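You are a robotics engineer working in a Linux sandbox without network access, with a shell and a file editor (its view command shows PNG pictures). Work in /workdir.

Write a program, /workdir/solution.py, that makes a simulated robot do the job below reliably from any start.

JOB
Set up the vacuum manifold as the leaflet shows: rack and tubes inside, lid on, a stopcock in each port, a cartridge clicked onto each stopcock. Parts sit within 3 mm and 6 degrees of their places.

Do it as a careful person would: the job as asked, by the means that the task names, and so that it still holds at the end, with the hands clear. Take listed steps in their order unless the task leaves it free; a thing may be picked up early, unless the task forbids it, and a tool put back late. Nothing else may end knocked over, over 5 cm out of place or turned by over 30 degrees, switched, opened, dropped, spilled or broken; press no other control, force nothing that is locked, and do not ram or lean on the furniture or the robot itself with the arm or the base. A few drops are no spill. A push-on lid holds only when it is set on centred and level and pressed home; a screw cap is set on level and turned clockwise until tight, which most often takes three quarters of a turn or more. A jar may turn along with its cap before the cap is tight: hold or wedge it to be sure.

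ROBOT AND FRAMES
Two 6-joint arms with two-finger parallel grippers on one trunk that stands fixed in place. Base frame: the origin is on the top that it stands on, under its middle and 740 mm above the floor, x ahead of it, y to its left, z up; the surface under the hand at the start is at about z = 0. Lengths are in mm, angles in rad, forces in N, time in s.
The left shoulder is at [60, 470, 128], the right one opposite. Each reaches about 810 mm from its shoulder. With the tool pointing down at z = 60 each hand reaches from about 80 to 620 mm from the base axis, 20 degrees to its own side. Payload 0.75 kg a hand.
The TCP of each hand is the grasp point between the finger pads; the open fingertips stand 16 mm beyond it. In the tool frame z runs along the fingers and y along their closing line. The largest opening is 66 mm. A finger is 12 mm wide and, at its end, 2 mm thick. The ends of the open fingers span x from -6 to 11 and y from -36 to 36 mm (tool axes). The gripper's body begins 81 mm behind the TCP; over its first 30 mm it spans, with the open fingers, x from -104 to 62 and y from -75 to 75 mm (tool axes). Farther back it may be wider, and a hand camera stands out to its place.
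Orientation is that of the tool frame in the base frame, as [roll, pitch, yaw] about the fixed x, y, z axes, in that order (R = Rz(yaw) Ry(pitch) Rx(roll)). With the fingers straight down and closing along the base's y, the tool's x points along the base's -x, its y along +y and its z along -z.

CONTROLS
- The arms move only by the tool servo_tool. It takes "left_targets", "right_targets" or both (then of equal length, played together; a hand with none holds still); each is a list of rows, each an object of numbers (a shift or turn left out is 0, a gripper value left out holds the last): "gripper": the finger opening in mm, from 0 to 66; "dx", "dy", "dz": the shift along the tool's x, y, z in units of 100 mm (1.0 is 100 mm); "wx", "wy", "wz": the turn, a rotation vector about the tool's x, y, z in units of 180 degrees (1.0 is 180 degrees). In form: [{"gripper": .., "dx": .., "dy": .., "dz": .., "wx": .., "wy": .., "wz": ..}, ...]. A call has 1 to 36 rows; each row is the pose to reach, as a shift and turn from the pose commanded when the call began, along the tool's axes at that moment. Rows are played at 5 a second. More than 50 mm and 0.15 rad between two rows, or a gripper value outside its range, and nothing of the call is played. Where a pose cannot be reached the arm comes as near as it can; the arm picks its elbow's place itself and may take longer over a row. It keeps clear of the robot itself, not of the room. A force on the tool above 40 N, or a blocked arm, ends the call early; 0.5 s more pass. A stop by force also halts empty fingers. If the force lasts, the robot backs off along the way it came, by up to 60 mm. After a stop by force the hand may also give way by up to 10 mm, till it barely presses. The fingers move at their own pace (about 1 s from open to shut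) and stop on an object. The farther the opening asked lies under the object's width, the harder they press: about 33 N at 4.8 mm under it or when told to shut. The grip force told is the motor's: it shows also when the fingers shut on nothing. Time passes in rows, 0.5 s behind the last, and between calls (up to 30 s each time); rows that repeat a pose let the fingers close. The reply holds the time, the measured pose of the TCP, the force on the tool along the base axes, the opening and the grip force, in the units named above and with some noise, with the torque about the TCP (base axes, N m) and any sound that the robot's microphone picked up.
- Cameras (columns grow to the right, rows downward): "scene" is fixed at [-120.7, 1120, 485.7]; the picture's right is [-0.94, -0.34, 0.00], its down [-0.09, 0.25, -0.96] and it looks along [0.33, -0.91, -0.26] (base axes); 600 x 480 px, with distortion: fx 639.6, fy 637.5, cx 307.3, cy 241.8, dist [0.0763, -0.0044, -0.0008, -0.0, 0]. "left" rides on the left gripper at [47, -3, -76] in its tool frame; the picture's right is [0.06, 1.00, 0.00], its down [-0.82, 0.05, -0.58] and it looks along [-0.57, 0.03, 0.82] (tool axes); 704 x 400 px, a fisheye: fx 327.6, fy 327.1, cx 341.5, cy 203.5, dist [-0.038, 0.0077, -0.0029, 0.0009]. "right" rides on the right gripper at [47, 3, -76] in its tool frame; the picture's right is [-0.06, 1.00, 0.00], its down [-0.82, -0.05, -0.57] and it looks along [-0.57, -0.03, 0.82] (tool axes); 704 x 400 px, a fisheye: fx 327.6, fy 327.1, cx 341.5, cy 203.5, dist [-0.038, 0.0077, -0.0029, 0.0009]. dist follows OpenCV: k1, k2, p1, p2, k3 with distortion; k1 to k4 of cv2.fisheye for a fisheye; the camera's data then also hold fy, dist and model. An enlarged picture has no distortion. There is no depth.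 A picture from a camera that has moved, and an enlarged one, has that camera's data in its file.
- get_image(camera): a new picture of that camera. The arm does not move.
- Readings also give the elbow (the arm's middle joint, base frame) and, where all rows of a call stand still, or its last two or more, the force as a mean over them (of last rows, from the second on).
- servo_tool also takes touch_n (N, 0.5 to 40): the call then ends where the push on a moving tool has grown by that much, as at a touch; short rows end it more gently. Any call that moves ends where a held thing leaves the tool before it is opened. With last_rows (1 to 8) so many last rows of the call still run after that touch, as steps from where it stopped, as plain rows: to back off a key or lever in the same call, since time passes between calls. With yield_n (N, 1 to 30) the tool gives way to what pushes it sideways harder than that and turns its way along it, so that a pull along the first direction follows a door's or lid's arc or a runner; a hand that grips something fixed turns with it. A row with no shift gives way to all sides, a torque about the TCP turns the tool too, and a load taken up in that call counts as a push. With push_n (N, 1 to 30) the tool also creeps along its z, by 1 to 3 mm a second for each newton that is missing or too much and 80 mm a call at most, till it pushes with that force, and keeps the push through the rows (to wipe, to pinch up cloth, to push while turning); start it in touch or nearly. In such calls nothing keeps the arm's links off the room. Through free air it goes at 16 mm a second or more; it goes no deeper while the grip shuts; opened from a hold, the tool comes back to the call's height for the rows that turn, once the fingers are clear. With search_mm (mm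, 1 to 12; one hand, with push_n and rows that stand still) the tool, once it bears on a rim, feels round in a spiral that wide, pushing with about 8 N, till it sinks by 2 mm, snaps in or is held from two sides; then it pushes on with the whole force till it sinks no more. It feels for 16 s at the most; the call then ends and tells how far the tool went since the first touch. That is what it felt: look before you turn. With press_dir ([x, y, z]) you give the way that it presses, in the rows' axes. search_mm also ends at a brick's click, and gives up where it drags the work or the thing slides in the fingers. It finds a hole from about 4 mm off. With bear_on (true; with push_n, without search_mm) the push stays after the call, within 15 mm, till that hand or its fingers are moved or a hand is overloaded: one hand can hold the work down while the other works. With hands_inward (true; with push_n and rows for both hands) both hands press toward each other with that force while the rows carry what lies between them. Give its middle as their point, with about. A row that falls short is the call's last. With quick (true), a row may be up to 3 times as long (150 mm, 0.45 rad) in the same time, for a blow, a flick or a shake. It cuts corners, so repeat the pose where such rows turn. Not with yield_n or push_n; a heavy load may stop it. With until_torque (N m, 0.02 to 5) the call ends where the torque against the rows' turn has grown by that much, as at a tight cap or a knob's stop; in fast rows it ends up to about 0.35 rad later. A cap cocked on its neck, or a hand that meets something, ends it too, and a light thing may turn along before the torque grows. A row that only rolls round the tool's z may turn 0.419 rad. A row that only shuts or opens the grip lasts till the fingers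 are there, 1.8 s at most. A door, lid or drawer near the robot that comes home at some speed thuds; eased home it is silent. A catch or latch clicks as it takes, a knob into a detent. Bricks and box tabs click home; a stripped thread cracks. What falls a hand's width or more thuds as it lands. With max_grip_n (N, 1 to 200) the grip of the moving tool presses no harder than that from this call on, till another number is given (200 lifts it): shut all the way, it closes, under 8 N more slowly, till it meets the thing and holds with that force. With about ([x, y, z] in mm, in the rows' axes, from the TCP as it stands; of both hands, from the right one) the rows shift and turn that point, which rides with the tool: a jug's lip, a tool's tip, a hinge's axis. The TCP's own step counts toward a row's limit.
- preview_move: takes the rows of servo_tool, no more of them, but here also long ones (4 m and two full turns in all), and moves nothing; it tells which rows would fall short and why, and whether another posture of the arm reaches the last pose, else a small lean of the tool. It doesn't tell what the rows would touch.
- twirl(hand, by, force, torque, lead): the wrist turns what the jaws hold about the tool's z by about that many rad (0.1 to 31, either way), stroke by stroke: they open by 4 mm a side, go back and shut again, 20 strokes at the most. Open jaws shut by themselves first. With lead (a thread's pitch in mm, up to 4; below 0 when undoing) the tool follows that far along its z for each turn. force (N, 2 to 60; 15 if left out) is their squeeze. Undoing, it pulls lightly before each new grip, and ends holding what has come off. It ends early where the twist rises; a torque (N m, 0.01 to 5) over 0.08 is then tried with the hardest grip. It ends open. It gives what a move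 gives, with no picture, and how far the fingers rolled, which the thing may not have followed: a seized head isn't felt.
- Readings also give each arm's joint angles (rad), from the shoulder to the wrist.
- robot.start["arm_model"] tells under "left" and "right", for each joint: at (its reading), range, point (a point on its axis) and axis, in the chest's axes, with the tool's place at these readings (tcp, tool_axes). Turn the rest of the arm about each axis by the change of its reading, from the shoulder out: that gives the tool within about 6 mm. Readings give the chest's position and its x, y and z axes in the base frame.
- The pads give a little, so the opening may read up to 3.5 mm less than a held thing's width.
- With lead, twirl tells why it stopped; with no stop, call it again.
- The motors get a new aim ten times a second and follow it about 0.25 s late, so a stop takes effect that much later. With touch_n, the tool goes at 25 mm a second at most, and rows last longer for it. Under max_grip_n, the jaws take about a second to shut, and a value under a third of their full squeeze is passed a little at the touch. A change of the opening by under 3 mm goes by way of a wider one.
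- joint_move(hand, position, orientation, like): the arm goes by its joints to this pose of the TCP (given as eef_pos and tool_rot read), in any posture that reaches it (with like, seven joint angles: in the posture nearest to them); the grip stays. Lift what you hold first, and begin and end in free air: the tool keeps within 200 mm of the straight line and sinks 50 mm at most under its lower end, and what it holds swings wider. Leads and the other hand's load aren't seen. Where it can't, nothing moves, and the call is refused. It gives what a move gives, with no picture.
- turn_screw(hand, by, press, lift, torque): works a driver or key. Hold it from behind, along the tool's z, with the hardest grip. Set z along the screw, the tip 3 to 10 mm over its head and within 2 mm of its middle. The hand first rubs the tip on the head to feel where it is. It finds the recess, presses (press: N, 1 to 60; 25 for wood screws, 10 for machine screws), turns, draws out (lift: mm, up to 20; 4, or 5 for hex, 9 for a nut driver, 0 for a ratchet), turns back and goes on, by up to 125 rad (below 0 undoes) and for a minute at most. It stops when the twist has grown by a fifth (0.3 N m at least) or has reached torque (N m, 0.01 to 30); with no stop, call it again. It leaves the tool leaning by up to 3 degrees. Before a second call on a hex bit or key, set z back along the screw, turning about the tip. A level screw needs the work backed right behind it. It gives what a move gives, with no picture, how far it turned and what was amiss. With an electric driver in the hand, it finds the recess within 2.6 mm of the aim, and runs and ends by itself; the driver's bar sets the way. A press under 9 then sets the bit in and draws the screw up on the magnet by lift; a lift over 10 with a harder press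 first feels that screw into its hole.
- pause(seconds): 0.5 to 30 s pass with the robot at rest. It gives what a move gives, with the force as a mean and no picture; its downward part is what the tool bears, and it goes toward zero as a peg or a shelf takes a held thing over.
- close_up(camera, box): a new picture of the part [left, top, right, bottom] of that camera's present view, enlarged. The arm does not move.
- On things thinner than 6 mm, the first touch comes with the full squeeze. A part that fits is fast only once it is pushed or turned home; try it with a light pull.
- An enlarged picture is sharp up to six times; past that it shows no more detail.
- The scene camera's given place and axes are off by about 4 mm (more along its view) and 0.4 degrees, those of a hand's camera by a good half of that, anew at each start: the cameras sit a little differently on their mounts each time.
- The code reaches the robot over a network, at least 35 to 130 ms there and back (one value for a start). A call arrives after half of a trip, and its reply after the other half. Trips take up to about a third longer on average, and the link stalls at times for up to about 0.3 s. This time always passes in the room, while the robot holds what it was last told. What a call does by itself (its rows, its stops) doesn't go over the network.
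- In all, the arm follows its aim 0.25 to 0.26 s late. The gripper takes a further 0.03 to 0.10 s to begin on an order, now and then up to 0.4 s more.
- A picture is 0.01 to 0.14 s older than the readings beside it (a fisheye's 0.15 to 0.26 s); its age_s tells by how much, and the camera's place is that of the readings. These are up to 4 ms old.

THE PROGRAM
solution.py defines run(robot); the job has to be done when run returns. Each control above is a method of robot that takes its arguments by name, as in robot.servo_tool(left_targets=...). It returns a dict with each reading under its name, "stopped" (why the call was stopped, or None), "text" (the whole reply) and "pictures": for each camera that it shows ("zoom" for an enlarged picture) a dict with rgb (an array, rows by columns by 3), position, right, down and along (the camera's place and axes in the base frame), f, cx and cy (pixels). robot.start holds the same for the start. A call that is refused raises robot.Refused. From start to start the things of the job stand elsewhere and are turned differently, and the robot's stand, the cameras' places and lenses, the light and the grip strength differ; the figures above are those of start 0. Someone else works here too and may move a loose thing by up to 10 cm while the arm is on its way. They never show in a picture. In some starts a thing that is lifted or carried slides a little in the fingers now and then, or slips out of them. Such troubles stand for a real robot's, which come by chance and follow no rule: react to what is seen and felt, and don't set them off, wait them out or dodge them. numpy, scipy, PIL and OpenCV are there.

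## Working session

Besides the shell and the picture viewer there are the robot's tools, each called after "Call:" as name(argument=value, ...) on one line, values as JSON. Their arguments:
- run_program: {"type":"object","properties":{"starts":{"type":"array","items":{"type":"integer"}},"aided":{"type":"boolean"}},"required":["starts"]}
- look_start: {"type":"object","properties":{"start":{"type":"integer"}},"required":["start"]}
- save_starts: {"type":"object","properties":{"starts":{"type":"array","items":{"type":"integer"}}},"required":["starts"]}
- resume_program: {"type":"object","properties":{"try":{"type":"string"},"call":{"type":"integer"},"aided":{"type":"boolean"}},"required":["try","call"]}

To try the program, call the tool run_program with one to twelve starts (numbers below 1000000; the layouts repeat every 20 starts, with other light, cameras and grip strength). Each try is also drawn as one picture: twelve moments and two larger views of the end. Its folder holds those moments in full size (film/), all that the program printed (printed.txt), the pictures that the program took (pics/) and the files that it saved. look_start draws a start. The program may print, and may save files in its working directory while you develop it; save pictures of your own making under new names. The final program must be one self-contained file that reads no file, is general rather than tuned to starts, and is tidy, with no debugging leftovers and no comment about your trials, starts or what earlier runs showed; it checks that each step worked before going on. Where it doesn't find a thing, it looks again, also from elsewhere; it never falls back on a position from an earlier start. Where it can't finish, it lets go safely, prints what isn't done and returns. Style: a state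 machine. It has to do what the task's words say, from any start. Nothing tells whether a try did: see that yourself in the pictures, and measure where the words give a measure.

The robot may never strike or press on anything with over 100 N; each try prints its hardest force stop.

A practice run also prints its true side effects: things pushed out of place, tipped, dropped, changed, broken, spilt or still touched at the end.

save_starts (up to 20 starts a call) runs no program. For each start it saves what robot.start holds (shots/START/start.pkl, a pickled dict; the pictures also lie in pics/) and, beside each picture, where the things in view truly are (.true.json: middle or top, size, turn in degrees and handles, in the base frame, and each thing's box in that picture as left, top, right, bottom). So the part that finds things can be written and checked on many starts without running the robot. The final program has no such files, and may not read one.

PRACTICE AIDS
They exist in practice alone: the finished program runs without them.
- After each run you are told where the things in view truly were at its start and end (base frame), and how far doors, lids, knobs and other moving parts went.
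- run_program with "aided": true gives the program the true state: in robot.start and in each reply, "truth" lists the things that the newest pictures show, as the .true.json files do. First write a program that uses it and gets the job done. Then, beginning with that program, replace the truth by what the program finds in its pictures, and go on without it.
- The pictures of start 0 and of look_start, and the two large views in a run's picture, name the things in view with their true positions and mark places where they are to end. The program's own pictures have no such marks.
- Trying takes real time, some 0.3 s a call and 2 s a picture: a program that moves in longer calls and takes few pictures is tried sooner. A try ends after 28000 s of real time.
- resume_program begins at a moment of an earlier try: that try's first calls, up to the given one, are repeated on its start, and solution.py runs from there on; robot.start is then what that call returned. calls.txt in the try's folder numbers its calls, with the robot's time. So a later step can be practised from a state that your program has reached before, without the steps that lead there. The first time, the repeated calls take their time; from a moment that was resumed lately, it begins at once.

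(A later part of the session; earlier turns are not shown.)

```bash
cd /workdir && cat src/g_plan.py src/h_eye.py
```

```text
# ---------------------------------------------------------------- keeping clear

ROOM = [Block((-900, -900, -99), (999, 999, 0)), *POLE,
        *(solid for x, y, _ in SHOULDERS.values() for solid in (
            post(112, 0, 22, at=(x, y)), post(72, 0, 170, at=(x, y)), slab(70, 60, 0, 80, at=(x - 120, y))))]
ELSEWHERE = {'left': Block((-900, -900, 0), (999, -330, 2000)), 'right': Block((-900, 330, 0), (999, 999, 2000))}
LIMBS = ((1, Rod((0, 0, 0), (0, 0, 300), 30)), (2, Rod((0, 0, 0), (0, 0, 270), 20)))
BALLS = np.array([  # frame, x, y, z, radius
    *((6, 0, y, -85, 29) for y in (-54, -18, 18, 54)), (6, 47, 0, -78, 21), (6, -88, 0, -122, 29), (6, -55, 0, -125, 29),
    (6, 0, 0, -130, 40), (6, 0, 0, -165, 38), (6, 0, 0, -200, 38), *((2, 0, 0, z, 34) for z in range(50, 300, 50)),
    (2, 0, 0, 0, 55), *((1, 0, 0, z, 32) for z in (150, 200, 250, 300))], float)


@lru_cache(64)
def finger_balls(gap):
    back = np.array([1, 4, 8, 13, 20, 30, 42, 58])
    return np.array([(6, 3.45 - .1 * d + across * (5 + .3 * d - r), side * (gap / 2 + .07 * d + r), 16 - d, r)
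                     for d, r in zip(back, .8 + .2 * back) for across in (-1, 0, 1) for side in (-1, 1)])


@lru_cache(None)
def lattice(box):
    return grid(*(np.linspace(a, b, int((b - a) / 25) + 2) for a, b in zip(*box.corners[[0, -1]])))


def clearance(arm, q, gap, skip=(), load=None):
    """For each set of joint angles: the room round the arm and its load (30 at most), and their lowest height."""
    balls = np.r_[BALLS, finger_balls(gap)]
    if load:
        balls = np.r_[balls, [(6, *point, 0) for point in carry(load.local, lattice(load.box))]]
    F = frames(arm.side, q)
    points = np.concatenate([carry(F[i], balls[balls[:, 0] == i, 1:4]) for i in (6, 2, 1)], 1)
    radii = np.concatenate([balls[balls[:, 0] == i, 4] for i in (6, 2, 1)])
    lowest = (points[..., 2] - radii)[:, :-4].min(1)
    room = np.full(points.shape[:2], 30.)
    for i, limb in LIMBS:
        hand = carry(inverse(F[i]), points[:, :7]).reshape(-1, 3)
        room[:, :7] = np.minimum(room[:, :7], limb.distance(hand).reshape(-1, 7) - radii[:7] + 12)
    points, radii, room = points.reshape(-1, 3), np.tile(radii, len(q)), room.ravel()
    groups = [(np.eye(4), solid, [solid]) for solid in ROOM + arm.world.walls() + [ELSEWHERE[arm.side]]]
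    groups += [(thing.pose, thing.box, thing.solids) for thing in arm.world.things
               if thing not in skip and not isinstance(thing.parent, Arm)]
    reach = np.ascontiguousarray(np.r_[points.T - radii, -points.T - radii])
    for T, box, solids in groups:
        corners = carry(T, box.corners)
        near = np.flatnonzero((reach < np.r_[corners.max(0), -corners.min(0)][:, None] + 30).all(0))
        local = carry(inverse(T), points[near])
        for solid in solids if len(near) else ():
            if not (isinstance(solid, Rod) and solid.length < .1):
                room[near] = np.minimum(room[near], solid.distance(local) - radii[near])
    return np.c_[room.reshape(len(q), -1).min(1), lowest]


def route(arm, goal, care=1.):
    """A clear joint path to the goal, or None; near its ends it needs little more room than they have."""
    ends = np.array([arm.q, goal])
    T, rooms = frames(arm.side, ends)[6], clearance(arm, ends, arm.gap, load=arm.held)

    def roomy(q):
        away = norm(frames(arm.side, q)[6, :, None, :3, 3] - T[:, :3, 3])
        wanted = np.minimum((rooms - 1 / care + care * away[..., None] * (.08, .35)).min(1), (18 * care, arm.world.clutter * care))
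        return (clearance(arm, q, arm.gap, load=arm.held) > wanted).all(1)

    @lru_cache(None)
    def clear(i, j):
        return roomy(dense(arm.side, stops[[i, j]], 12, .1)).all()

    shifts = [pose(up * Z - back * end[:3, 2]) @ end for end in T for up, back in grid((0, 50, 120, 200), (0, 70, 150))[1:]]
    raised = [np.r_[q[0], lean, elbow, q[3:]] for q in ends for lean, elbow in ((-.3, 1.5), (-.1, .9), (q[1] - .4, q[2]))]
    stops = np.r_[joints(arm.side, np.array(shifts)), raised, RANDOM.normal(np.linspace(*ends, 20) - (0, .4, 0, 0, 0, 0), .3)]
    stops = stops[within(stops)]
    stops = np.r_[ends, stops[roomy(stops)]] if len(stops) else ends
    lengths = norm((stops[:, None] - stops) * (2, 2, 2, 1, 1, .5)) + .1
    for _ in range(120):
        before, way = dijkstra(lengths, indices=1, return_predecessors=True)[1], [0]
        while way[-1] not in (1, -9999):
            way.append(before[way[-1]])
        if way[-1] != 1:
            break
        legs = sorted(zip(way, way[1:]), key=min)
        blocked = next((leg for leg in legs if not clear(*sorted(leg))), None)
        if blocked is None:
            return stops[way[1:]]
        lengths[blocked] = lengths[blocked[::-1]] = np.inf
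    return None


def viewpoints(arm, targets, distance, yaws, tilts, aside):
    """Joint angles at which the camera has the targets that far away, and that far aside of the tool's z."""
    T = pointing(yaws, tilts)
    T[:, :3, 3] = targets - place(T, arm.mount[:3, 3] + distance * np.array([-np.sin(aside), 0, np.cos(aside)]))
    q = joints(arm.side, T)
    q = q[within(q)]
    return q[(clearance(arm, q, OPEN, load=arm.held) > (20, arm.world.clutter)).all(1)] if len(q) else q


# ---------------------------------------------------------------- going about and looking

class Hands:
    """Both arms, of which one works at a time."""

    def __init__(self, robot):
        self.world = World()
        self.arms = [Arm(self.world, robot, side) for side in SHOULDERS]
        self.examined = []
        self.cells = grid(np.arange(0, 780, 35), np.arange(-605, 500, 35), [15])
        self.unseen = np.exp(-((self.cells[:, 0] - 330) / 500) ** 2 - ((self.cells[:, 1] + 50) / 600) ** 2)

    def park(self, arm):
        q = joints(arm.side, pose((300, SHOULDERS[arm.side][1], 330)) @ pointing(0, 0))
        if norm(arm.q - q) > .1:
            self.go(arm, [q], False)

    def go(self, arm, goals, alone=True):
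        """Takes the arm to the first of these joint angles that it finds a way to."""
        if alone:
            self.park(next(other for other in self.arms if other is not arm))
        for care, q in itertools.product((1, .6, .3), goals):
            path = route(arm, q, care) if np.isfinite(q).all() else None
            if path is not None:
                return arm.follow(path)
        raise Trouble(f'no clear way for the {arm.side} arm')

    def sight(self, arm, q, points, near=560):
        """How well each point would show from these joint angles, from 0 to 1; it should be that near."""
        T = frames(arm.side, q)[6]
        C = T @ arm.lens.local
        seen = carry(inverse(C), points)
        field = arm.extent / 2 - (60, 15) if arm.held else arm.extent[1] / 2 - 15
        shows = (np.abs(arm.fisheye(seen) - arm.extent / 2) < field).all(1) & (seen[:, 2] > 60)
        in_front = [(T, jaws(arm.gap), -4), (T @ arm.held.local, arm.held.solids, 0)] if arm.held else [(T, jaws(OPEN), -4)]
        for W, solids, shrink in in_front:
            shows &= first_hit(solids, place(inverse(W), C[:3, 3]), carry(inverse(W), points), shrink) > 1
        shows[shows] = ~self.world.hidden(C[:3, 3], points[shows], arm.held)
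        return shows * np.clip(1.3 * unit(C[:3, 3] - points)[:, 2], 0, 1) * np.minimum(near / norm(seen), 1) ** 2

    def visit(self, targets, distance, worth):
        """Goes to the view of one of the targets that is worth most for the way to it."""
        options = []
        for arm in [arm for arm in self.arms if arm.held] or self.arms:
            q = viewpoints(arm, targets[RANDOM.integers(len(targets), size=500)], distance,
                           RANDOM.uniform(-np.pi, np.pi, 500), RANDOM.uniform(-55, 35, 500) * DEG, 22 * DEG)
            options += [(worth(arm, q) / (8 + norm(q - arm.q)), arm, q) for q in q[:30] if norm(q - arm.q) > .3]
        if not options:
            raise Trouble('no view can be reached')
        options.sort(key=lambda option: -option[0])
        arm = options[0][1]
        self.go(arm, [q for _, other, q in options if other is arm][:3])
        if not arm.held and arm.gap < OPEN - 5:
            arm.grip(OPEN)
        return arm

    def view(self, points, distance):
        """A picture of the points from about that far."""
        arm = self.visit(points.mean(0)[None], distance, lambda arm, q: self.sight(arm, q, points, distance).sum())
        return arm.close_up(points, 45)

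    def glance(self, arm, T, points):
        """Goes to a place near the tool pose T from which the points show past what the hand holds."""
        steps = scatter(spread((50, 50, 20), 12), 300) + np.r_[35 * Z, 0 * Z]
        q = joints(arm.side, nudged(T, steps * (1.6 if arm.held.kind in BIG else 1)))
        q = q[within(q) & (norm(q - arm.q) > .3)]
        q = q[clearance(arm, q, arm.gap, load=arm.held)[:, 0] > 14][:60] if len(q) else q
        home = joints(arm.side, T)
        self.go(arm, sorted(q, key=lambda q: -self.sight(arm, q, points, 220).sum() / (2 + norm(q - home)))[:3])

    def survey(self):
        """Looks from high up at what has been seen least."""
        targets = self.cells[RANDOM.choice(len(self.cells), 100, p=self.unseen / self.unseen.sum())]
        distance = 520 if self.world.clutter > 200 else RANDOM.uniform(330, 480)
        arm = self.visit(targets, distance, lambda arm, q: self.unseen @ self.sight(arm, q, self.cells))
        self.unseen *= 1 - .8 * self.sight(arm, arm.q, self.cells)
        self.scan(arm)

    def scan(self, arm):
        """Searches all that the camera has in view."""
        picture = arm.close_up([place(arm.lens.pose, Z)], 200)
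        self.world.update(picture, (), 900, [kind for kind in BIG if not self.world.missing(kind)])
        for thing in self.world.things:
            if thing.kind in BIG and thing.misses > 1 and not (thing.seat or self.world.missing(thing.kind)):
                self.lose(thing)
        self.world.discover(picture)

    def lose(self, thing):
        """The next surveys are to look first round where it was."""
        self.unseen += self.unseen.sum() / 3 * np.exp(-(norm(self.cells[:, :2] - thing.middle[:2]) / 110) ** 2)
        self.examined.clear()
        self.world.lose(thing)

    def review(self, part):
        """Looks at a part from a new side; unless it is down in its seat, it is lost if it does not show."""
        picture = self.view(carry(part.pose, part.box.corners * 1.3), 240)
        if part not in self.world.update(picture, [part], 400) and not part.settled:
            self.lose(part)

    def visits(self, hint):
        return [old for old in self.examined if old.kind == hint.kind and norm(old.at - hint.at) < 35]

    def examine(self, hint):
        """Enlarges a hint from a new, slanting side, and the others that show well from there."""
        world = self.world
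        points = np.array([hint.at] + [other.at for other in world.hints])
        stale = unit([Z] + [old.eye - old.at for old in self.visits(hint)])

        def worth(arm, q):
            sight, eye = self.sight(arm, q, points, 300), place(frames(arm.side, q)[6], arm.mount[:3, 3])
            return sight[0] * (3 + sight.sum()) * min(norm(stale - unit(eye - hint.at)).min(), .55)

        self.examined.append(hint)
        arm = self.visit(points[:1], 280, worth)
        self.examined[-1] = hint._replace(eye=arm.lens.pose[:3, 3])
        for other in [hint] + world.hints:
            if any(other is left for left in world.hints) and self.sight(arm, arm.q, other.at[None], 300)[0] > .45:
                world.update(arm.close_up([other.at], 75), (), 380)
```

```bash
cd /workdir && cat src/i_grasp.py
```

```text
# ---------------------------------------------------------------- grasps and seats

Move = namedtuple('Move', 'cost arm part grip width opening seat goal')
Grip = namedtuple('Grip', 'width spots tilts cost on turns', defaults=(0, np.eye(4), True))
ANY_TILT = range(0, 170, 15)
GRIPS = {  # spots: the gripped point's height, and how far the fingertips reach past it; turns: it fits at any spin
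    'rack': [Grip(13.6, [(84, 9)], (0, 15, 28, 40)), Grip(15.6, [(84, 9)], (0, 15, 28, 40), 1, turned(Z, 90 * DEG))],
    'lid': [Grip(32, [(30, 9), (32, 6)], (0, 15, 28, 40)), Grip(16, [(37, 4)], (0, 15), 2, turned(Z, 90 * DEG))],
    'tube': [Grip(16, [(80, 9), (80, 3)], (0, 15, 30, 45, 60))],
    'stopcock': [Grip(12.4, [(29, 11), (32, 5.5), (31, 3), (31, 1.5)], (0, 15, 30, 45, 60, 75))],
    'cartridge': [Grip(15.6, [(48, 9), (48, 5.5), (48, 3), (36, 9)], (35, 45, 55, 65, 78))]}
RESCUES = {  # good enough to take a part out of a tight place
    'tube': [Grip(16, grid((10, 45, 80), (2, 5.5)), ANY_TILT)],
    'stopcock': [Grip(12.4, grid((28, 32, 36), (1.5, 4)), ANY_TILT), Grip(5.8, grid((1, 4), (1.5, 4)), ANY_TILT, 2),
                 Grip(36.9, grid([0], (2, 5.5)), [0], 1, pose(18.4 * Z, 90 * DEG * X)),
                 *(Grip(21.4, grid([18], (2, 5.5)), ANY_TILT, 1, pose(-3.2 * Y, yaw * Z), False) for yaw in (0, np.pi))],
    'cartridge': [Grip(15.6, grid((11, 26, 42, 60), (2, 5.5)), ANY_TILT), Grip(4.3, grid([1], (1.5, 4)), ANY_TILT, 3)]}
Manner = namedtuple('Manner', 'grips spare slant room')  # spare: how much wider than the part the fingers open
USUAL = Manner(GRIPS, 10, .4, .6), Manner(GRIPS, 5, .4, .6)
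DARING = Manner(RESCUES, 7, .5, .6), Manner(RESCUES, 4, .6, -1), Manner(RESCUES, 3, .7, -3)
FREEDOM = {'rack': (1, 1, 0, 0, 0, 1), 'stopcock': (0, 0, 0, 0, 0, 1), 'cartridge': (0, 0, 0, 0, 0, 1)}
SUNK = {'rack': 7, 'tube': 4.5, 'lid': 4.5, 'stopcock': 2.6, 'cartridge': 2.6}  # seen any higher, it hangs
BACK, HOVER = 70, 18  # how far from the grasp, and how far over the seat's mouth, the hand first looks


class Seat:
    """A place for a part on its owner; a final one is where the leaflet shows it."""

    def __init__(self, owner, local, depth, final):
        self.owner, self.local, self.depth, self.final = owner, local, depth, final

    @property
    def pose(self):
        return self.owner.pose @ self.local


def spins(kind):
    """The turns about its own axis at which a part is tried."""
    return turned(Z, np.arange(0, 360, 180 if kind in BIG else 10) * DEG)


def grips(kind, W, grip):
    """Tool poses in the part's frame, by sort and spin, with their costs; W is the part's pose."""
    height, reach, tilt = np.array([(*spot, tilt * DEG) for spot in grip.spots
                                    for tilt in np.union1d(grip.tilts, np.negative(grip.tilts))]).T[..., None]
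    level = turned(Z, heading(W[2]) * (W[2, 2] < .9 and grip.turns))  # on a lying part the fingers close level
    G = level @ spins(kind) @ grip.on @ pose(height[..., None] * Z) @ pointing(0, tilt) @ pose((reach[..., None] - 16) * Z - 3 * X)
    corners = [solid.corners for solid in SHAPES[kind]]
    points = carry(inverse(G), np.concatenate(corners + [(ends + np.roll(ends, 8, 0)) / 2 for ends in corners])).reshape(-1, 3)
    swept = fingers(grip.width + .2, 64, (-27, 0, 23, 36), (-3, 0, 10, 12))
    touch = np.min([finger.distance(points - 1.5 * Z) for finger in swept], 0).reshape(*G.shape[:2], -1).min(2) < 0
    touch[:, 1:] |= not grip.turns
    return G, np.where(touch, np.inf, grip.cost + 8 / (reach + 1) + np.minimum(np.abs(tilt), 1.4) ** 2)


def strain(arm, T, rise, gap, part, cost, least=.6):
    """Adds to the cost how awkward each tool pose is; the arm has to reach it, above it and behind it."""
    q = joints(arm.side, T)
    ok = np.isfinite(cost) & within(q) & within(joints(arm.side, pose(rise * Z) @ T)) & within(joints(arm.side, T @ pose(-45 * Z)))
    out = np.full(cost.shape, np.inf)
    if ok.any():
        room = clearance(arm, q[ok], gap, (part,))[:, 0]
        margin = np.minimum(q[ok] - LOWEST, HIGHEST - q[ok])
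        out[ok] = (cost[ok] + np.where(room > least, 6 / np.clip(room, .6, 8) + 5 * np.maximum(.6 - room, 0), np.inf)
                   + 4 * np.maximum(.35 - margin, 0).sum(1))
    return out


def passable(arm, T, shift, gap, part, least=.6):
    """Whether the tool can go straight from T by that shift."""
    q = joints(arm.side, pose(np.linspace(0, shift, 9)) @ T)
    return within(q).all() and np.abs(np.diff(q, axis=0)).max() < .4 and clearance(arm, q, gap, (part,))[:, 0].min() > least - .3


def placings(arm, part, G, width, seat, cost):
    """The tool poses at the seat for these grips, with their costs; a slanting view shows both tip and seat."""
    T = seat.pose @ G
    sight = unit(place(T, 16 * Z) - place(T, arm.mount[:3, 3]))
    unseen = place(inverse(G), 0 * Z)[..., 0] > 30
    return T, strain(arm, T, seat.depth + HOVER, width + 6, part, cost + 6 * (norm(sight[..., :2]) - .5) ** 2 + 3 * unseen)


def insertable(arm, T, width, part, seat):
    return passable(arm, T, (seat.depth + HOVER) * Z, width, part) and passable(arm, T, -45 * T[:3, 2], width + 6, part)


def any_spin(part, seat):
    """Whether the part may sit there at any of its spins."""
    return not (seat.final and part.kind == 'stopcock')


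def lift_of(part):
    return max(part.seat.depth + 12 if part.seat else 0, 45)


def picks(arm, part, W, rise, manner, whim):
    """The width, tool poses and costs of each grip on the part at pose W; whim lets chance into the costs."""
    for grip in manner.grips.get(part.kind, ()):
        G, cost = grips(part.kind, W, grip)
        slant = np.abs((W @ G)[..., 2, 1]) * (W[2, 2] < .9)
        cost = np.where((slant < manner.slant) & ((W @ G)[..., 2, 2] < 0), cost + 8 * slant + whim * RANDOM.random(cost.shape), np.inf)
        yield grip.width, G, strain(arm, W @ G, rise, grip.width + manner.spare, part, cost, manner.room)


def holds(arm, part, manner, whim):
    """Moves that grip a seated part, to set it right where it is."""
    for width, G, costs in picks(arm, part, part.pose, 0, manner, whim):
        for index in zip(*np.unravel_index(np.argsort(costs, None)[:8], costs.shape)):
            T, opening = part.pose @ G[index], width + manner.spare
            if np.isfinite(costs[index]) and passable(arm, T, -BACK * T[:3, 2], opening, part, manner.room):
                yield Move(costs[index], arm, part, G[index], width, opening, part.seat, home(part, part.seat))


def plan(arm, part, W, seats, manner, whim):
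    """The arm's best move of the part from pose W to each seat that it can take it to."""
    options, spare = list(picks(arm, part, W, lift_of(part), manner, whim)), manner.spare
    for seat in seats:
        moves = []
        for width, G, pick in options:
            free, usable = any_spin(part, seat), np.isfinite(pick)
            T, put = placings(arm, part, G, width, seat, np.where(usable | (free & usable.any(1)[:, None]), 0, np.inf))
            for _ in range(25):
                total = pick + (put.min(1, keepdims=True) if free else put)
                i, j = np.unravel_index(total.argmin(), total.shape)
                k, start = put[i].argmin() if free else j, W @ G[i, j]
                if not np.isfinite(total[i, j]):
                    break
                if not (passable(arm, start, -BACK * start[:3, 2], width + spare, part, manner.room)
                        and passable(arm, start, lift_of(part) * Z, width, part, manner.room)):
                    pick[i, j] = np.inf
                elif not insertable(arm, T[i, k], width, part, seat):
                    put[i, k] = np.inf
                else:
                    goal = seat.local @ G[i, k] @ inverse(G[i, j])
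                    moves.append(Move(total[i, j], arm, part, G[i, j], width, width + spare, seat, goal))
                    break
        if moves:
            yield min(moves, key=lambda move: move.cost)


def replan(move, seats):
    """The move as it can be finished with the part as it now sits in the fingers, or None."""
    arm, part = move.arm, move.part
    for seat in seats:
        G = spins(part.kind)[:None if any_spin(part, seat) else 1] @ inverse(part.local)
        T, cost = placings(arm, part, G, move.width, seat, .3 * norm(joints(arm.side, seat.pose @ G) - arm.q))
        for k in np.argsort(cost)[:12]:
            if np.isfinite(cost[k]) and insertable(arm, T[k], move.width, part, seat):
                return move._replace(seat=seat, goal=seat.local @ G[k] @ part.local)
    return None


def home(part, seat):
    """The rightly seated pose on the seat's owner that is nearest to the part's; a clicked one rights its owner too."""
    spin = heading((inverse(seat.local) @ part.seen_from(seat.owner)[0])[:3, 0])
    spin = np.pi * round(spin / np.pi) if part.kind in BIG else spin * any_spin(part, seat)
    righted = inverse(seat.owner.local) @ seat.owner.seat.local if part.clicked and seat.owner.seat else np.eye(4)
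    return righted @ seat.local @ turned(Z, spin)


def offset(part, seat, down):
    """The step, in its owner's axes, from the part to its home; if it is down, only where it has play."""
    step = between(part.seen_from(seat.owner)[0], home(part, seat))
    return step * FREEDOM.get(part.kind, 0) if down else step


def misfit(part, seat, down):
    """How far the part is off its seat, as a share of the 3 mm and 6 degrees allowed; a rack's outer tubes count too."""
    step, points = offset(part, seat, down), part.box.corners.mean(0) + np.outer(SLOTS, X) * (part.kind == 'rack')
    return max(norm(step[:3] + np.cross(step[3:], points)).max() / 3, norm(step[3:]) / (6 * DEG))


def sunk(part, seat):
    """Whether the part is down in its seat all round."""
    bottom = carry(inverse(seat.pose) @ part.pose, part.box.corners[::2])
    return bottom[:, 2].max() < (SUNK[part.kind] if seat.final else seat.depth * .6)


class Planner:
    """Knows the seats, and chooses what goes where."""

    def __init__(self, world, arms):
        self.world, self.arms, self.places, self.shifted, self.whim = world, arms, {}, [], 0

    def seats(self, kind, table=SEATS):
        """All seats for that kind, or all its stations."""
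        name, spots, depth = table.get(kind, (None, (), 0))
        owners = [owner for owner in self.world.all(name) if name not in SEATS or (owner.seat and owner.seat.final)]
        for owner in owners:
            turn = np.pi * (name == 'lid' and owner.local[0, 0] < 0) * Z  # the handles go to the tank's front
            self.places.setdefault((owner, kind), [Seat(owner, pose(at, turn), depth, table is SEATS) for at in spots])
        return [seat for owner in owners for seat in self.places[owner, kind]]

    def free(self, kind, table=SEATS):
        return [seat for seat in self.seats(kind, table) if all(part.seat is not seat for part in self.world.things)]

    def take_stock(self):
        """Notes which parts have left their seats, which are down in them, and which stand in a station."""
        for part in self.world.things:
            seat = part.seat
            if seat and (seat.owner not in self.world.things or norm(offset(part, seat, part.settled)[:2]) > 9):
                part.seat, part.clicked, part.settled = None, False, False
            elif seat and seat.final and not part.settled and part.kind != 'cartridge' and sunk(part, seat):
                part.settle(home(part, seat))
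            if not part.seat:
                part.seat = next((seat for seat in self.free(part.kind, STATIONS) if misfit(part, seat, False) < 3), None)

    def spots(self, part):
        """Open places on the table to put the part down, those between the arms first; a small one is laid."""
        rest = pose(.5 * Z) if part.kind in BIG else pose((-part.box.size / 2, 0, 9.5), 90 * DEG * Y)
        T = pose(RANDOM.uniform((80, -400, 0), (600, 400, 0), (600, 3)), np.outer(RANDOM.uniform(-np.pi, np.pi, 600), Z)) @ rest
        points = carry(T, lattice(part.box)).reshape(-1, 3)
        room = np.min([solid.distance(points) for solid in ROOM[1:] + self.world.walls()] + [
            thing.distance(points) for thing in self.world.things if thing is not part], 0).reshape(len(T), -1).min(1)
        order = np.argsort(np.abs(T[:, 1, 3]) / 4 - np.minimum(room, 80) + RANDOM.uniform(0, 60, len(T)))
        return [Seat(self.world.table, T[i], 0, False) for i in order[room[order] > 22][:20]]

    def moves(self, part, seats, W=None, manners=USUAL):
        """The best move to each of the seats that can be reached, the cheapest first."""
        for manner in manners:
            moves = [move for arm in self.arms for move in plan(arm, part, part.pose if W is None else W, seats, manner, self.whim)]
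            if moves:
                break
        return sorted(moves, key=lambda move: move.cost)

    def righting(self, part):
        for manner in (*USUAL, Manner(GRIPS, 4, .4, -1)):
            moves = [move for arm in self.arms for move in holds(arm, part, manner, self.whim)]
            if moves:
                return min(moves, key=lambda move: move.cost)
        return None

    def relay(self, part, seat):
        """A move to a place from which the part can go on to the seat."""
        for places in self.free(part.kind, STATIONS), self.spots(part) * (part.kind != 'tube'):
            for move in self.moves(part, places)[:8]:
                if self.moves(part, [seat], move.seat.owner.pose @ move.goal):
                    return move
        for other in self.world.all('tube') * (part.kind == 'tube'):  # a seated tube moves on and leaves its hole
            if other.seat and other.seat.final and other not in self.shifted:
                for move in self.moves(other, [seat]):
                    self.shifted.append(other)
                    return move
        return None

    def next_move(self, kind):
        """Pairs the loose parts with the free seats, and begins with the hardest pair."""
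        seats = self.free(kind)
        loose = [part for part in self.world.all(kind) if not (part.seat and part.seat.final)]
        direct = {(part, move.seat): move for part in loose for move in self.moves(part, seats)[::-1]}
        costs = np.array([[direct[part, seat].cost if (part, seat) in direct else 99 for seat in seats] for part in loose])

        def hardness(pair):
            move = direct.get(pair)
            return move.cost + norm(move.seat.pose[:3, 3] - SHOULDERS[move.arm.side]) / 20 if move else 999

        for pair in sorted(((loose[i], seats[j]) for i, j in zip(*linear_sum_assignment(costs))), key=hardness, reverse=True):
            move = direct.get(pair) or self.relay(*pair)
            if move:
                return move
        for part in RANDOM.permutation(loose):
            for move in (self.moves(part, self.free(kind, STATIONS) * (not part.seat))
                         or self.moves(part, self.spots(part)[:6], None, USUAL + DARING)):
                return move
        return None
```

```bash
cd /workdir && cat src/a_geo.py src/b_mod.py
```

```text
"""Sets up the vacuum manifold: rack, tubes, lid, stopcocks, cartridges, in that order.

Things are found by fitting the edges of simple solid models to hand-camera close-ups. One Kalman
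filter holds their poses together with the arms' joint errors and the cameras' mounting errors.
A state machine (class Job) takes each part through look, grasp, carry, align, insert and check.
Lengths are in mm, angles in rad, forces in N.
"""
import itertools
from collections import Counter, namedtuple
from functools import lru_cache

import cv2
import numpy as np
from scipy.optimize import linear_sum_assignment
from scipy.sparse.csgraph import dijkstra

DEG = np.pi / 180
X, Y, Z = np.eye(3)
CROSS = np.cross(np.eye(3), np.eye(3)[:, None]).reshape(3, 9)
RANDOM = np.random.default_rng(0)


class Trouble(Exception):
    """A step did not work."""


# ---------------------------------------------------------------- poses (single or stacked)

def norm(v):
    return np.sqrt(np.einsum('...i,...i->...', v, v))


def unit(v):
    v = np.asarray(v, float)
    return v / (norm(v)[..., None] + 1e-12)


def skew(v):
    return (np.asarray(v, float) @ CROSS).reshape(*np.shape(v), 3)


def pose(shift=(0, 0, 0), turn=(0, 0, 0)):
    """The pose with this origin and rotation vector."""
    shift, turn = np.broadcast_arrays(np.asarray(shift, float), np.asarray(turn, float))
    angle, axis = norm(turn)[..., None, None], unit(turn)
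    T = np.zeros(shift.shape[:-1] + (4, 4))
    T[..., :3, :3] = (np.cos(angle) * np.eye(3) + np.sin(angle) * skew(axis)
                      + (1 - np.cos(angle)) * axis[..., None] * axis[..., None, :])
    T[..., :3, 3], T[..., 3, 3] = shift, 1
    return T


def turned(axis, angle):
    return pose(turn=np.multiply.outer(angle, axis))


def inverse(T):
    return np.linalg.inv(T)


def carry(T, points):
    return np.asarray(points, float) @ np.swapaxes(T[..., :3, :3], -1, -2) + T[..., None, :3, 3]


def place(T, point):
    return T[..., :3, :3] @ np.asarray(point, float) + T[..., :3, 3]


def nudged(T, step):
    """T shifted by step[:3] and turned about its own origin by step[3:], both in the outer axes."""
    step = np.asarray(step, float)
    out = pose(turn=step[..., 3:]) @ T
    out[..., :3, 3] = T[..., :3, 3] + step[..., :3]
    return out


def between(A, B):
    """The step that nudges A to B."""
    return np.r_[B[:3, 3] - A[:3, 3], cv2.Rodrigues(B[:3, :3] @ A[:3, :3].T)[0].ravel()]


def scatter(S, shape):
    return RANDOM.multivariate_normal(np.zeros(6), S, shape, check_valid='ignore')


def heading(v):
    return np.arctan2(v[..., 1], v[..., 0])


def grid(*axes):
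    return np.array(list(itertools.product(*axes)), float)


def pointing(yaw, tilt):
    """The tool turned fingers down and back towards yaw; tilt > 0 swings the fingers that way."""
    return turned(Z, yaw) @ turned(Y, np.pi - np.asarray(tilt))


# ---------------------------------------------------------------- solids

PAINT = {  # brightness, red - green, yellow - blue: against the table top
    'white': (.25, 0, 0), 'metal': (.05, 0, 0), 'pale': (-.1, 0, 0), 'grey': (-.35, 0, 0), 'dark': (-1, 0, 0), 'hole': (-1.5, 0, 0),
    'blue': (-.4, -.25, -.5), 'green': (-.5, -.45, .1), 'red': (-.4, .65, .37), 'cream': (.05, .06, .17),
    'brass': (-.2, .25, .6)}


class Block:
    """A box in the frame `on`; with top = (x0, y0, x1, y1) it tapers to that rectangle."""

    def __init__(self, low, high, paint='dark', creases=True, top=None, on=np.eye(4)):
        self.paint, self.creases = paint, creases
        ends = [(low[0], low[1], high[0], high[1]), top or (low[0], low[1], high[0], high[1])]
        c = carry(on, [[[(ends[k][2 * i], ends[k][2 * j + 1], (low[2], high[2])[k]) for k in (0, 1)]
                        for j in (0, 1)] for i in (0, 1)])
        self.corners, self.size = c.reshape(-1, 3), max(np.subtract(high, low))
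        faces = [np.take(c, side, axis) for axis in range(3) for side in (0, 1)]
        normals = unit([np.cross(f[1, 0] - f[0, 0], f[0, 1] - f[0, 0]) for f in faces])
        middles = np.array([f.mean((0, 1)) for f in faces])
        self.normals = normals * np.sign(((middles - self.corners.mean(0)) * normals).sum(1))[:, None]
        self.levels = (middles * self.normals).sum(1)
        self.rims = [(np.take(np.take(c, j, b), i, a), 2 * a + i, 2 * b + j)
                     for a, b in ((0, 1), (0, 2), (1, 2)) for i in (0, 1) for j in (0, 1)]

    def edges(self, eye, step):
        """Runs of (points, tangents, outward directions) on the edges that face the eye."""
        facing = self.normals @ eye > self.levels
        for (a, b), f, g in self.rims:
            if facing[f] != facing[g] or (facing[f] and self.creases):
                n = int(norm(b - a) / step + .7)
                along = (np.arange(n)[:, None] + .5) / max(n, 1)
                yield a + along * (b - a), unit(b - a) + 0 * along, self.normals[f] + self.normals[g] + 0 * along

    def hit(self, eye, rays, shrink):
        """Where eye + t * ray enters the solid."""
        slope = self.normals @ rays.T + 1e-12
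        t = (self.levels - shrink - self.normals @ eye)[:, None] / slope
        enter, leave = np.where(slope < 0, t, -np.inf).max(0), np.where(slope > 0, t, np.inf).min(0)
        return np.where((enter < leave) & (leave > 0), enter, np.inf)

    def distance(self, points):
        out = self.normals @ points.T - self.levels[:, None]
        out = np.maximum(out[0::2], out[1::2])
        return np.sqrt((np.maximum(out, 0) ** 2).sum(0)) + np.minimum(out.max(0), 0)


class Rod:
    """A cylinder from a to b; ends tells which of its two circles show as edges."""

    def __init__(self, a, b, radius, paint='dark', ends=(True, True)):
        self.a, self.b, self.radius, self.paint, self.ends = np.array(a, float), np.array(b, float), radius, paint, ends
        self.length, self.axis = norm(self.b - self.a), unit(self.b - self.a)
        u = unit(np.cross(self.axis, Y if abs(self.axis[1]) < .9 else X))
        self.across = np.array([u, np.cross(self.axis, u)])
        self.corners = np.concatenate([end + radius * self.ring(8) for end in (self.a, self.b)])

    def ring(self, n):
        angle = (np.arange(n) + .5) * 2 * np.pi / n
        return np.c_[np.cos(angle), np.sin(angle)] @ self.across

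    def edges(self, eye, step):
        ring, flat = self.ring(max(int(2 * np.pi * self.radius / step), 4)), self.length < .1
        for end, out, shows in zip((self.a, self.b), (-self.axis, self.axis), self.ends):
            if shows:
                seen = ring[((ring @ (eye - end) > self.radius) & (not flat)) | (out @ (eye - end) > 0)]
                yield end + self.radius * seen, np.cross(self.axis, seen), seen + out * (not flat)
        aside = (eye - self.a) @ self.across.T @ self.across
        if not flat and norm(aside) > self.radius:
            n, cos = int(self.length / step + .7), self.radius / norm(aside)
            along = (np.arange(n)[:, None] + .5) / max(n, 1)
            for side in (-1, 1):
                out = unit(aside) * cos + side * np.cross(self.axis, unit(aside)) * np.sqrt(1 - cos * cos)
                yield self.a + self.radius * out + along * (self.b - self.a), self.axis + 0 * along, out + 0 * along

    def hit(self, eye, rays, shrink):
        start, aside, slope = self.across @ (eye - self.a), rays @ self.across.T, rays @ self.axis + 1e-12
        a, b = (aside * aside).sum(1) + 1e-12, aside @ start
        square = b * b - a * (start @ start - (self.radius - shrink) ** 2)
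        root, inset = np.sqrt(np.maximum(square, 0)), min(shrink, self.length / 3)
        caps = (np.array([[inset], [self.length - inset]]) - self.axis @ (eye - self.a)) / slope
        enter, leave = np.maximum((-b - root) / a, caps.min(0)), np.minimum((-b + root) / a, caps.max(0))
        return np.where((square > 0) & (enter < leave) & (leave > 0), enter, np.inf)

    def distance(self, points):
        u, v, w = np.r_[self.across, [self.axis]] @ (points - self.a).T
        out, past = np.hypot(u, v) - self.radius, np.abs(w - self.length / 2) - self.length / 2
        return np.hypot(np.maximum(out, 0), np.maximum(past, 0)) + np.minimum(np.maximum(out, past), 0)


def slab(x, y, z0, z1, paint='dark', creases=True, at=(0, 0)):
    return Block((at[0] - x, at[1] - y, z0), (at[0] + x, at[1] + y, z1), paint, creases)


def post(radius, z0, z1, paint='dark', ends=(True, True), at=(0, 0)):
    return Rod((*at, z0), (*at, z1), radius, paint, ends)


def disc(radius, z, paint='hole', at=(0, 0)):
    return post(radius, z - .02, z + .04, paint, (False, True), at)


def first_hit(solids, eye, points, shrink=0.):
    """How far along each sight line to the points the first opaque solid comes."""
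    return np.min([s.hit(eye, points - eye, shrink) for s in solids if s.paint != 'glass'], 0)


def shade(solids, eye, points):
    """The colour along each sight line, paler for each pane of glass in front."""
    t, glass = np.array([s.hit(eye, points - eye, 0) for s in solids]), np.array([s.paint == 'glass' for s in solids])
    first, paints = t[~glass].min(0), np.array([PAINT[s.paint] for s in solids if s.paint != 'glass'])
    return paints[t[~glass].argmin(0)] * (np.isfinite(first) * .55 ** (t[glass] < first).sum(0))[:, None]


def outline(solids, eye, step):
    """Visible edge points with their tangents, outward directions and the colour step going inward."""
    points, tangents, out = (np.concatenate(column) for column in zip(*(run for s in solids for run in s.edges(eye, step))))
    side = unit(np.cross(tangents, points - eye))
    side *= np.where((side * out).sum(1) < 0, -1, 1)[:, None]
    seen = first_hit(solids, eye, points, .1) > 1 - .15 / norm(points - eye)
    points, tangents, side = points[seen], tangents[seen], side[seen]
    contrast = np.subtract(*np.split(shade(solids, eye, np.r_[points - .3 * side, points + .3 * side]), 2))
    contrast[norm(contrast[:, 1:]) > .2, 0] = 0
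    return points, tangents, side, contrast


# ---------------------------------------------------------------- the things (origins at bottom centre)

BIG = ('tube tray', 'parts tray', 'rack', 'lid', 'tank', 'leaflet')
ROUND = ('tube', 'cartridge')
SLOTS = (-82, -52, -22, 22, 52, 82)
OPEN = 66
BARS = (19, 104)
LEAN = turned(X, 60 * DEG)  # the leaflet's


def tray(*bars):
    rims = [slab(2.3, 122.4, 2.6, 10.6, 'dark', False, (x, 0)) for x in (-161.7, 161.7)]
    rims += [slab(159.4, 2.3, 2.6, 10.6, 'dark', False, (0, y)) for y in (-120.1, 120.1)]
    return [slab(160.5, 119, 0, 4, 'dark', False), *rims, *bars]


def printed(left, bottom, width, height, paint, slant=0., depths=(0, .5)):
    """A patch on the leaflet."""
    shear = np.eye(4)
    shear[1, 0] = slant
    return Block((0, 0, depths[0]), (width, height, depths[1]), paint, False, on=LEAN @ pose((left, bottom, 0)) @ shear)


SHAPES = {
    'tank': [slab(112, 46, 3, 14.5, 'dark', False), slab(108, 42, 0, 3, 'dark', False),
             *(slab(112, 5, 14.5, 121, 'glass', False, (0, y)) for y in (-41, 41)),
             *(slab(5, 36, 14.5, 121, 'glass', False, (x, 0)) for x in (-107, 107)),
             Rod((-86, -46, 30), (-86, -52, 30), 6.8, 'brass'), Rod((-86, -52, 30), (-86, -66, 30), 3.1, 'brass'),
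             Rod((86, -46, 40), (86, -58, 40), 16.4, 'white'), Block((-42, -46.3, 4.5), (42, -46, 13), 'white', False)],
    'rack': [slab(99, 33, 0, 4, 'blue'), slab(99, 13.6, 4, 9.5, 'blue'), slab(99, 20, 50, 55, 'blue'),
             *(slab(2, 11.2, 9.5, 50, 'blue', at=(x, 0)) for x in (-97, 0, 97)), slab(7.8, 6.8, 55, 96, 'blue'),
             *(disc(8.5, z, 'blue', (x, 0)) for x in SLOTS for z in (9.5, 55))],
    'tube': [post(8, 0, 90, 'white'), disc(7, 90, 'white')],
    'lid': [slab(101, 35, 0, 8, 'white', False), slab(111.8, 45.8, 8, 16, 'white'), slab(7.6, 15.5, 16, 40, 'white'),
            *(post(7.75, 16, 29.7, 'metal', (False, True), (x, 0)) for x in SLOTS), *(disc(4.4, 29.7, 'pale', (x, 0)) for x in SLOTS)],
    'stopcock': [post(2.9, 0, 11, 'cream', (True, False)), post(6.2, 11, 36.9, 'cream'), disc(3.2, 36.9, 'pale'),
                 Rod((0, 7.5, 18), (0, -8.6, 18), 4, 'red'), Block((-1.4, -13.9, 12), (1.4, -8.6, 23.9), 'red', False)],
    'cartridge': [post(2.15, 0, 8, 'white', (True, False)), post(7.8, 8, 54, 'white', (True, False)),
                  post(7.82, 54, 66, 'green'), post(7.8, 66, 72, 'white', (False, False)), post(10, 72, 74, 'white')],
    'tube tray': tray(*(slab(16, 90, 4, 36, at=(x, 0)) for x in BARS)),
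    'parts tray': tray(slab(11, 112, 4, 18, at=(BARS[0], 0)), slab(13, 112, 4, 31, at=(BARS[1], 0)),
                       *(disc(r, z, 'hole', (x, y)) for r, z, x in zip((3.45, 8.4), (18, 31), BARS) for y in range(-95, 96, 38))),
    'leaflet': [printed(-210, 1, 420, 302, 'white', 0, (-3, 0)), printed(-198, 279, 268, 19, 'pale'), printed(109, 50, 92, 39, 'pale'),
                *(printed(x, y, 11, 22, 'dark') for x, y in ((-201, 249), (-97, 249), (6, 249), (109, 249), (-200, 114), (-97, 114))),
                *(printed(*patch, -.25) for patch in ((-198, 172, 93, 61, 'grey'), (-95, 172, 93, 61, 'pale'), (8, 172, 93, 61, 'pale'),
                                                      (111, 168, 93, 75, 'pale'), (-196, 31, 91, 60, 'pale'),
                                                      (-85, 27, 73, 48, 'pale'), (7, 38, 92, 62, 'grey')))],
}
SEATS = {  # in the leaflet's order: the owner, the places on it, how deep the part goes in
    'rack': ('tank', [(0, 0, 14.5)], 106.5),
    'tube': ('rack', [(x, 0, 4) for x in SLOTS], 51),
    'lid': ('tank', [(0, 0, 114)], 7),
    'stopcock': ('lid', [(x, 0, 18.8) for x in SLOTS], 11),
    'cartridge': ('stopcock', [(0, 0, 28.7)], 8.2)}
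STATIONS = {  # where a part can stand to be gripped anew
    'tube': ('tube tray', [(x, y, 4) for x in BARS for y in (-62, 0, 62)], 32),
    'stopcock': ('parts tray', [(BARS[0], y, 7) for y in range(-95, 96, 38)], 11),
    'cartridge': ('parts tray', [(BARS[1], y, 4) for y in range(-95, 96, 38)], 27)}
POLE = [post(50, 0, 115), Rod((-10, 0, 110), (-298, 0, 1000), 26)]


@lru_cache(None)
def bounds(kind):
    corners = np.concatenate([solid.corners for solid in SHAPES[kind]])
    return Block(corners.min(0), corners.max(0))


def fingers(gap, length, base, tip, end=16):
    """Both fingers in the tool frame, from their sections (x0, y0, x1, y1) beyond the jaw's face."""
    def section(corners, side):
        y0, y1 = sorted(side * (gap / 2 + y) for y in corners[1::2])
        return corners[0], y0, corners[2], y1
    return [Block((*section(base, side)[:2], 16 - length), (*section(base, side)[2:], end), 'dark', False, section(tip, side))
            for side in (-1, 1)]


SHAPES['fingertips'] = fingers(OPEN, 20, (-9, 1.8, 11.7, 11.5), (-1.5, -.1, 8.4, 1.5))


def jaws(gap):
    """All of the hand that its camera has in view."""
    return fingers(gap, 62, (-26, 3.5, 22, 27), (-2, 0, 8.5, 2)) + fingers(gap, 80, (-45, 8, 26, 52), (-25, 5, 22, 36), -41)


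# ---------------------------------------------------------------- an arm's kinematics (single or stacked)

SHOULDERS = {'left': (60, 470, 128), 'right': (60, -470, 128)}
LINKS = ((0, 0, 0), (0, 0, 0), (60, 0, 300), (0, 0, 300), (0, 0, 0), (0, 0, 0))
AXES = np.array([Z, Y, Y, Z, Y, Z])
HAND = 199.7
LOWEST = np.array([-2.9, -1.7, .42, -2.9, .25, -2.9])
HIGHEST = np.array([2.9, 1.15, 2.7, 2.9, 2.15, 2.9])


def frames(side, q):
    """The frame behind each joint, and last the tool's."""
    T, out = pose(SHOULDERS[side]), []
    for i, (link, axis) in enumerate(zip(LINKS, AXES)):
        T = T @ pose(link, np.multiply.outer(q[..., i], axis))
        out.append(T)
    return np.array(out + [T @ pose(HAND * Z)])


def jacobian(side, q):
    F = frames(side, q)
    axes = np.einsum('nij,nj->ni', F[:6, :3, :3], AXES)
    return np.c_[np.cross(axes, F[6, :3, 3] - F[:6, :3, 3]), axes].T


def joints(side, T):
    """The elbow-up joint angles for a tool pose; beyond its length the arm is stretched out."""
    wrist = place(T, -HAND * Z) - SHOULDERS[side]
    upper, fore, bend = norm(LINKS[2]), norm(LINKS[3]), np.arctan2(LINKS[2][0], LINKS[2][2])
    cos = (norm(wrist) ** 2 - upper ** 2 - fore ** 2) / (2 * upper * fore)
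    elbow = np.arccos(np.clip(cos, -1, 1))
    lean = np.arctan2(norm(wrist[..., :2]), wrist[..., 2]) - np.arctan2(fore * np.sin(elbow), upper + fore * cos)
    M = turned(Y, -lean - elbow) @ turned(Z, -heading(wrist)) @ T
    return np.stack([heading(wrist), lean - bend, elbow + bend, heading(M[..., 2]),
                     np.arccos(np.clip(M[..., 2, 2], -1, 1)), np.arctan2(M[..., 2, 1], -M[..., 2, 0])], -1)


def within(q):
    return ((q > LOWEST) & (q < HIGHEST)).all(-1)
```

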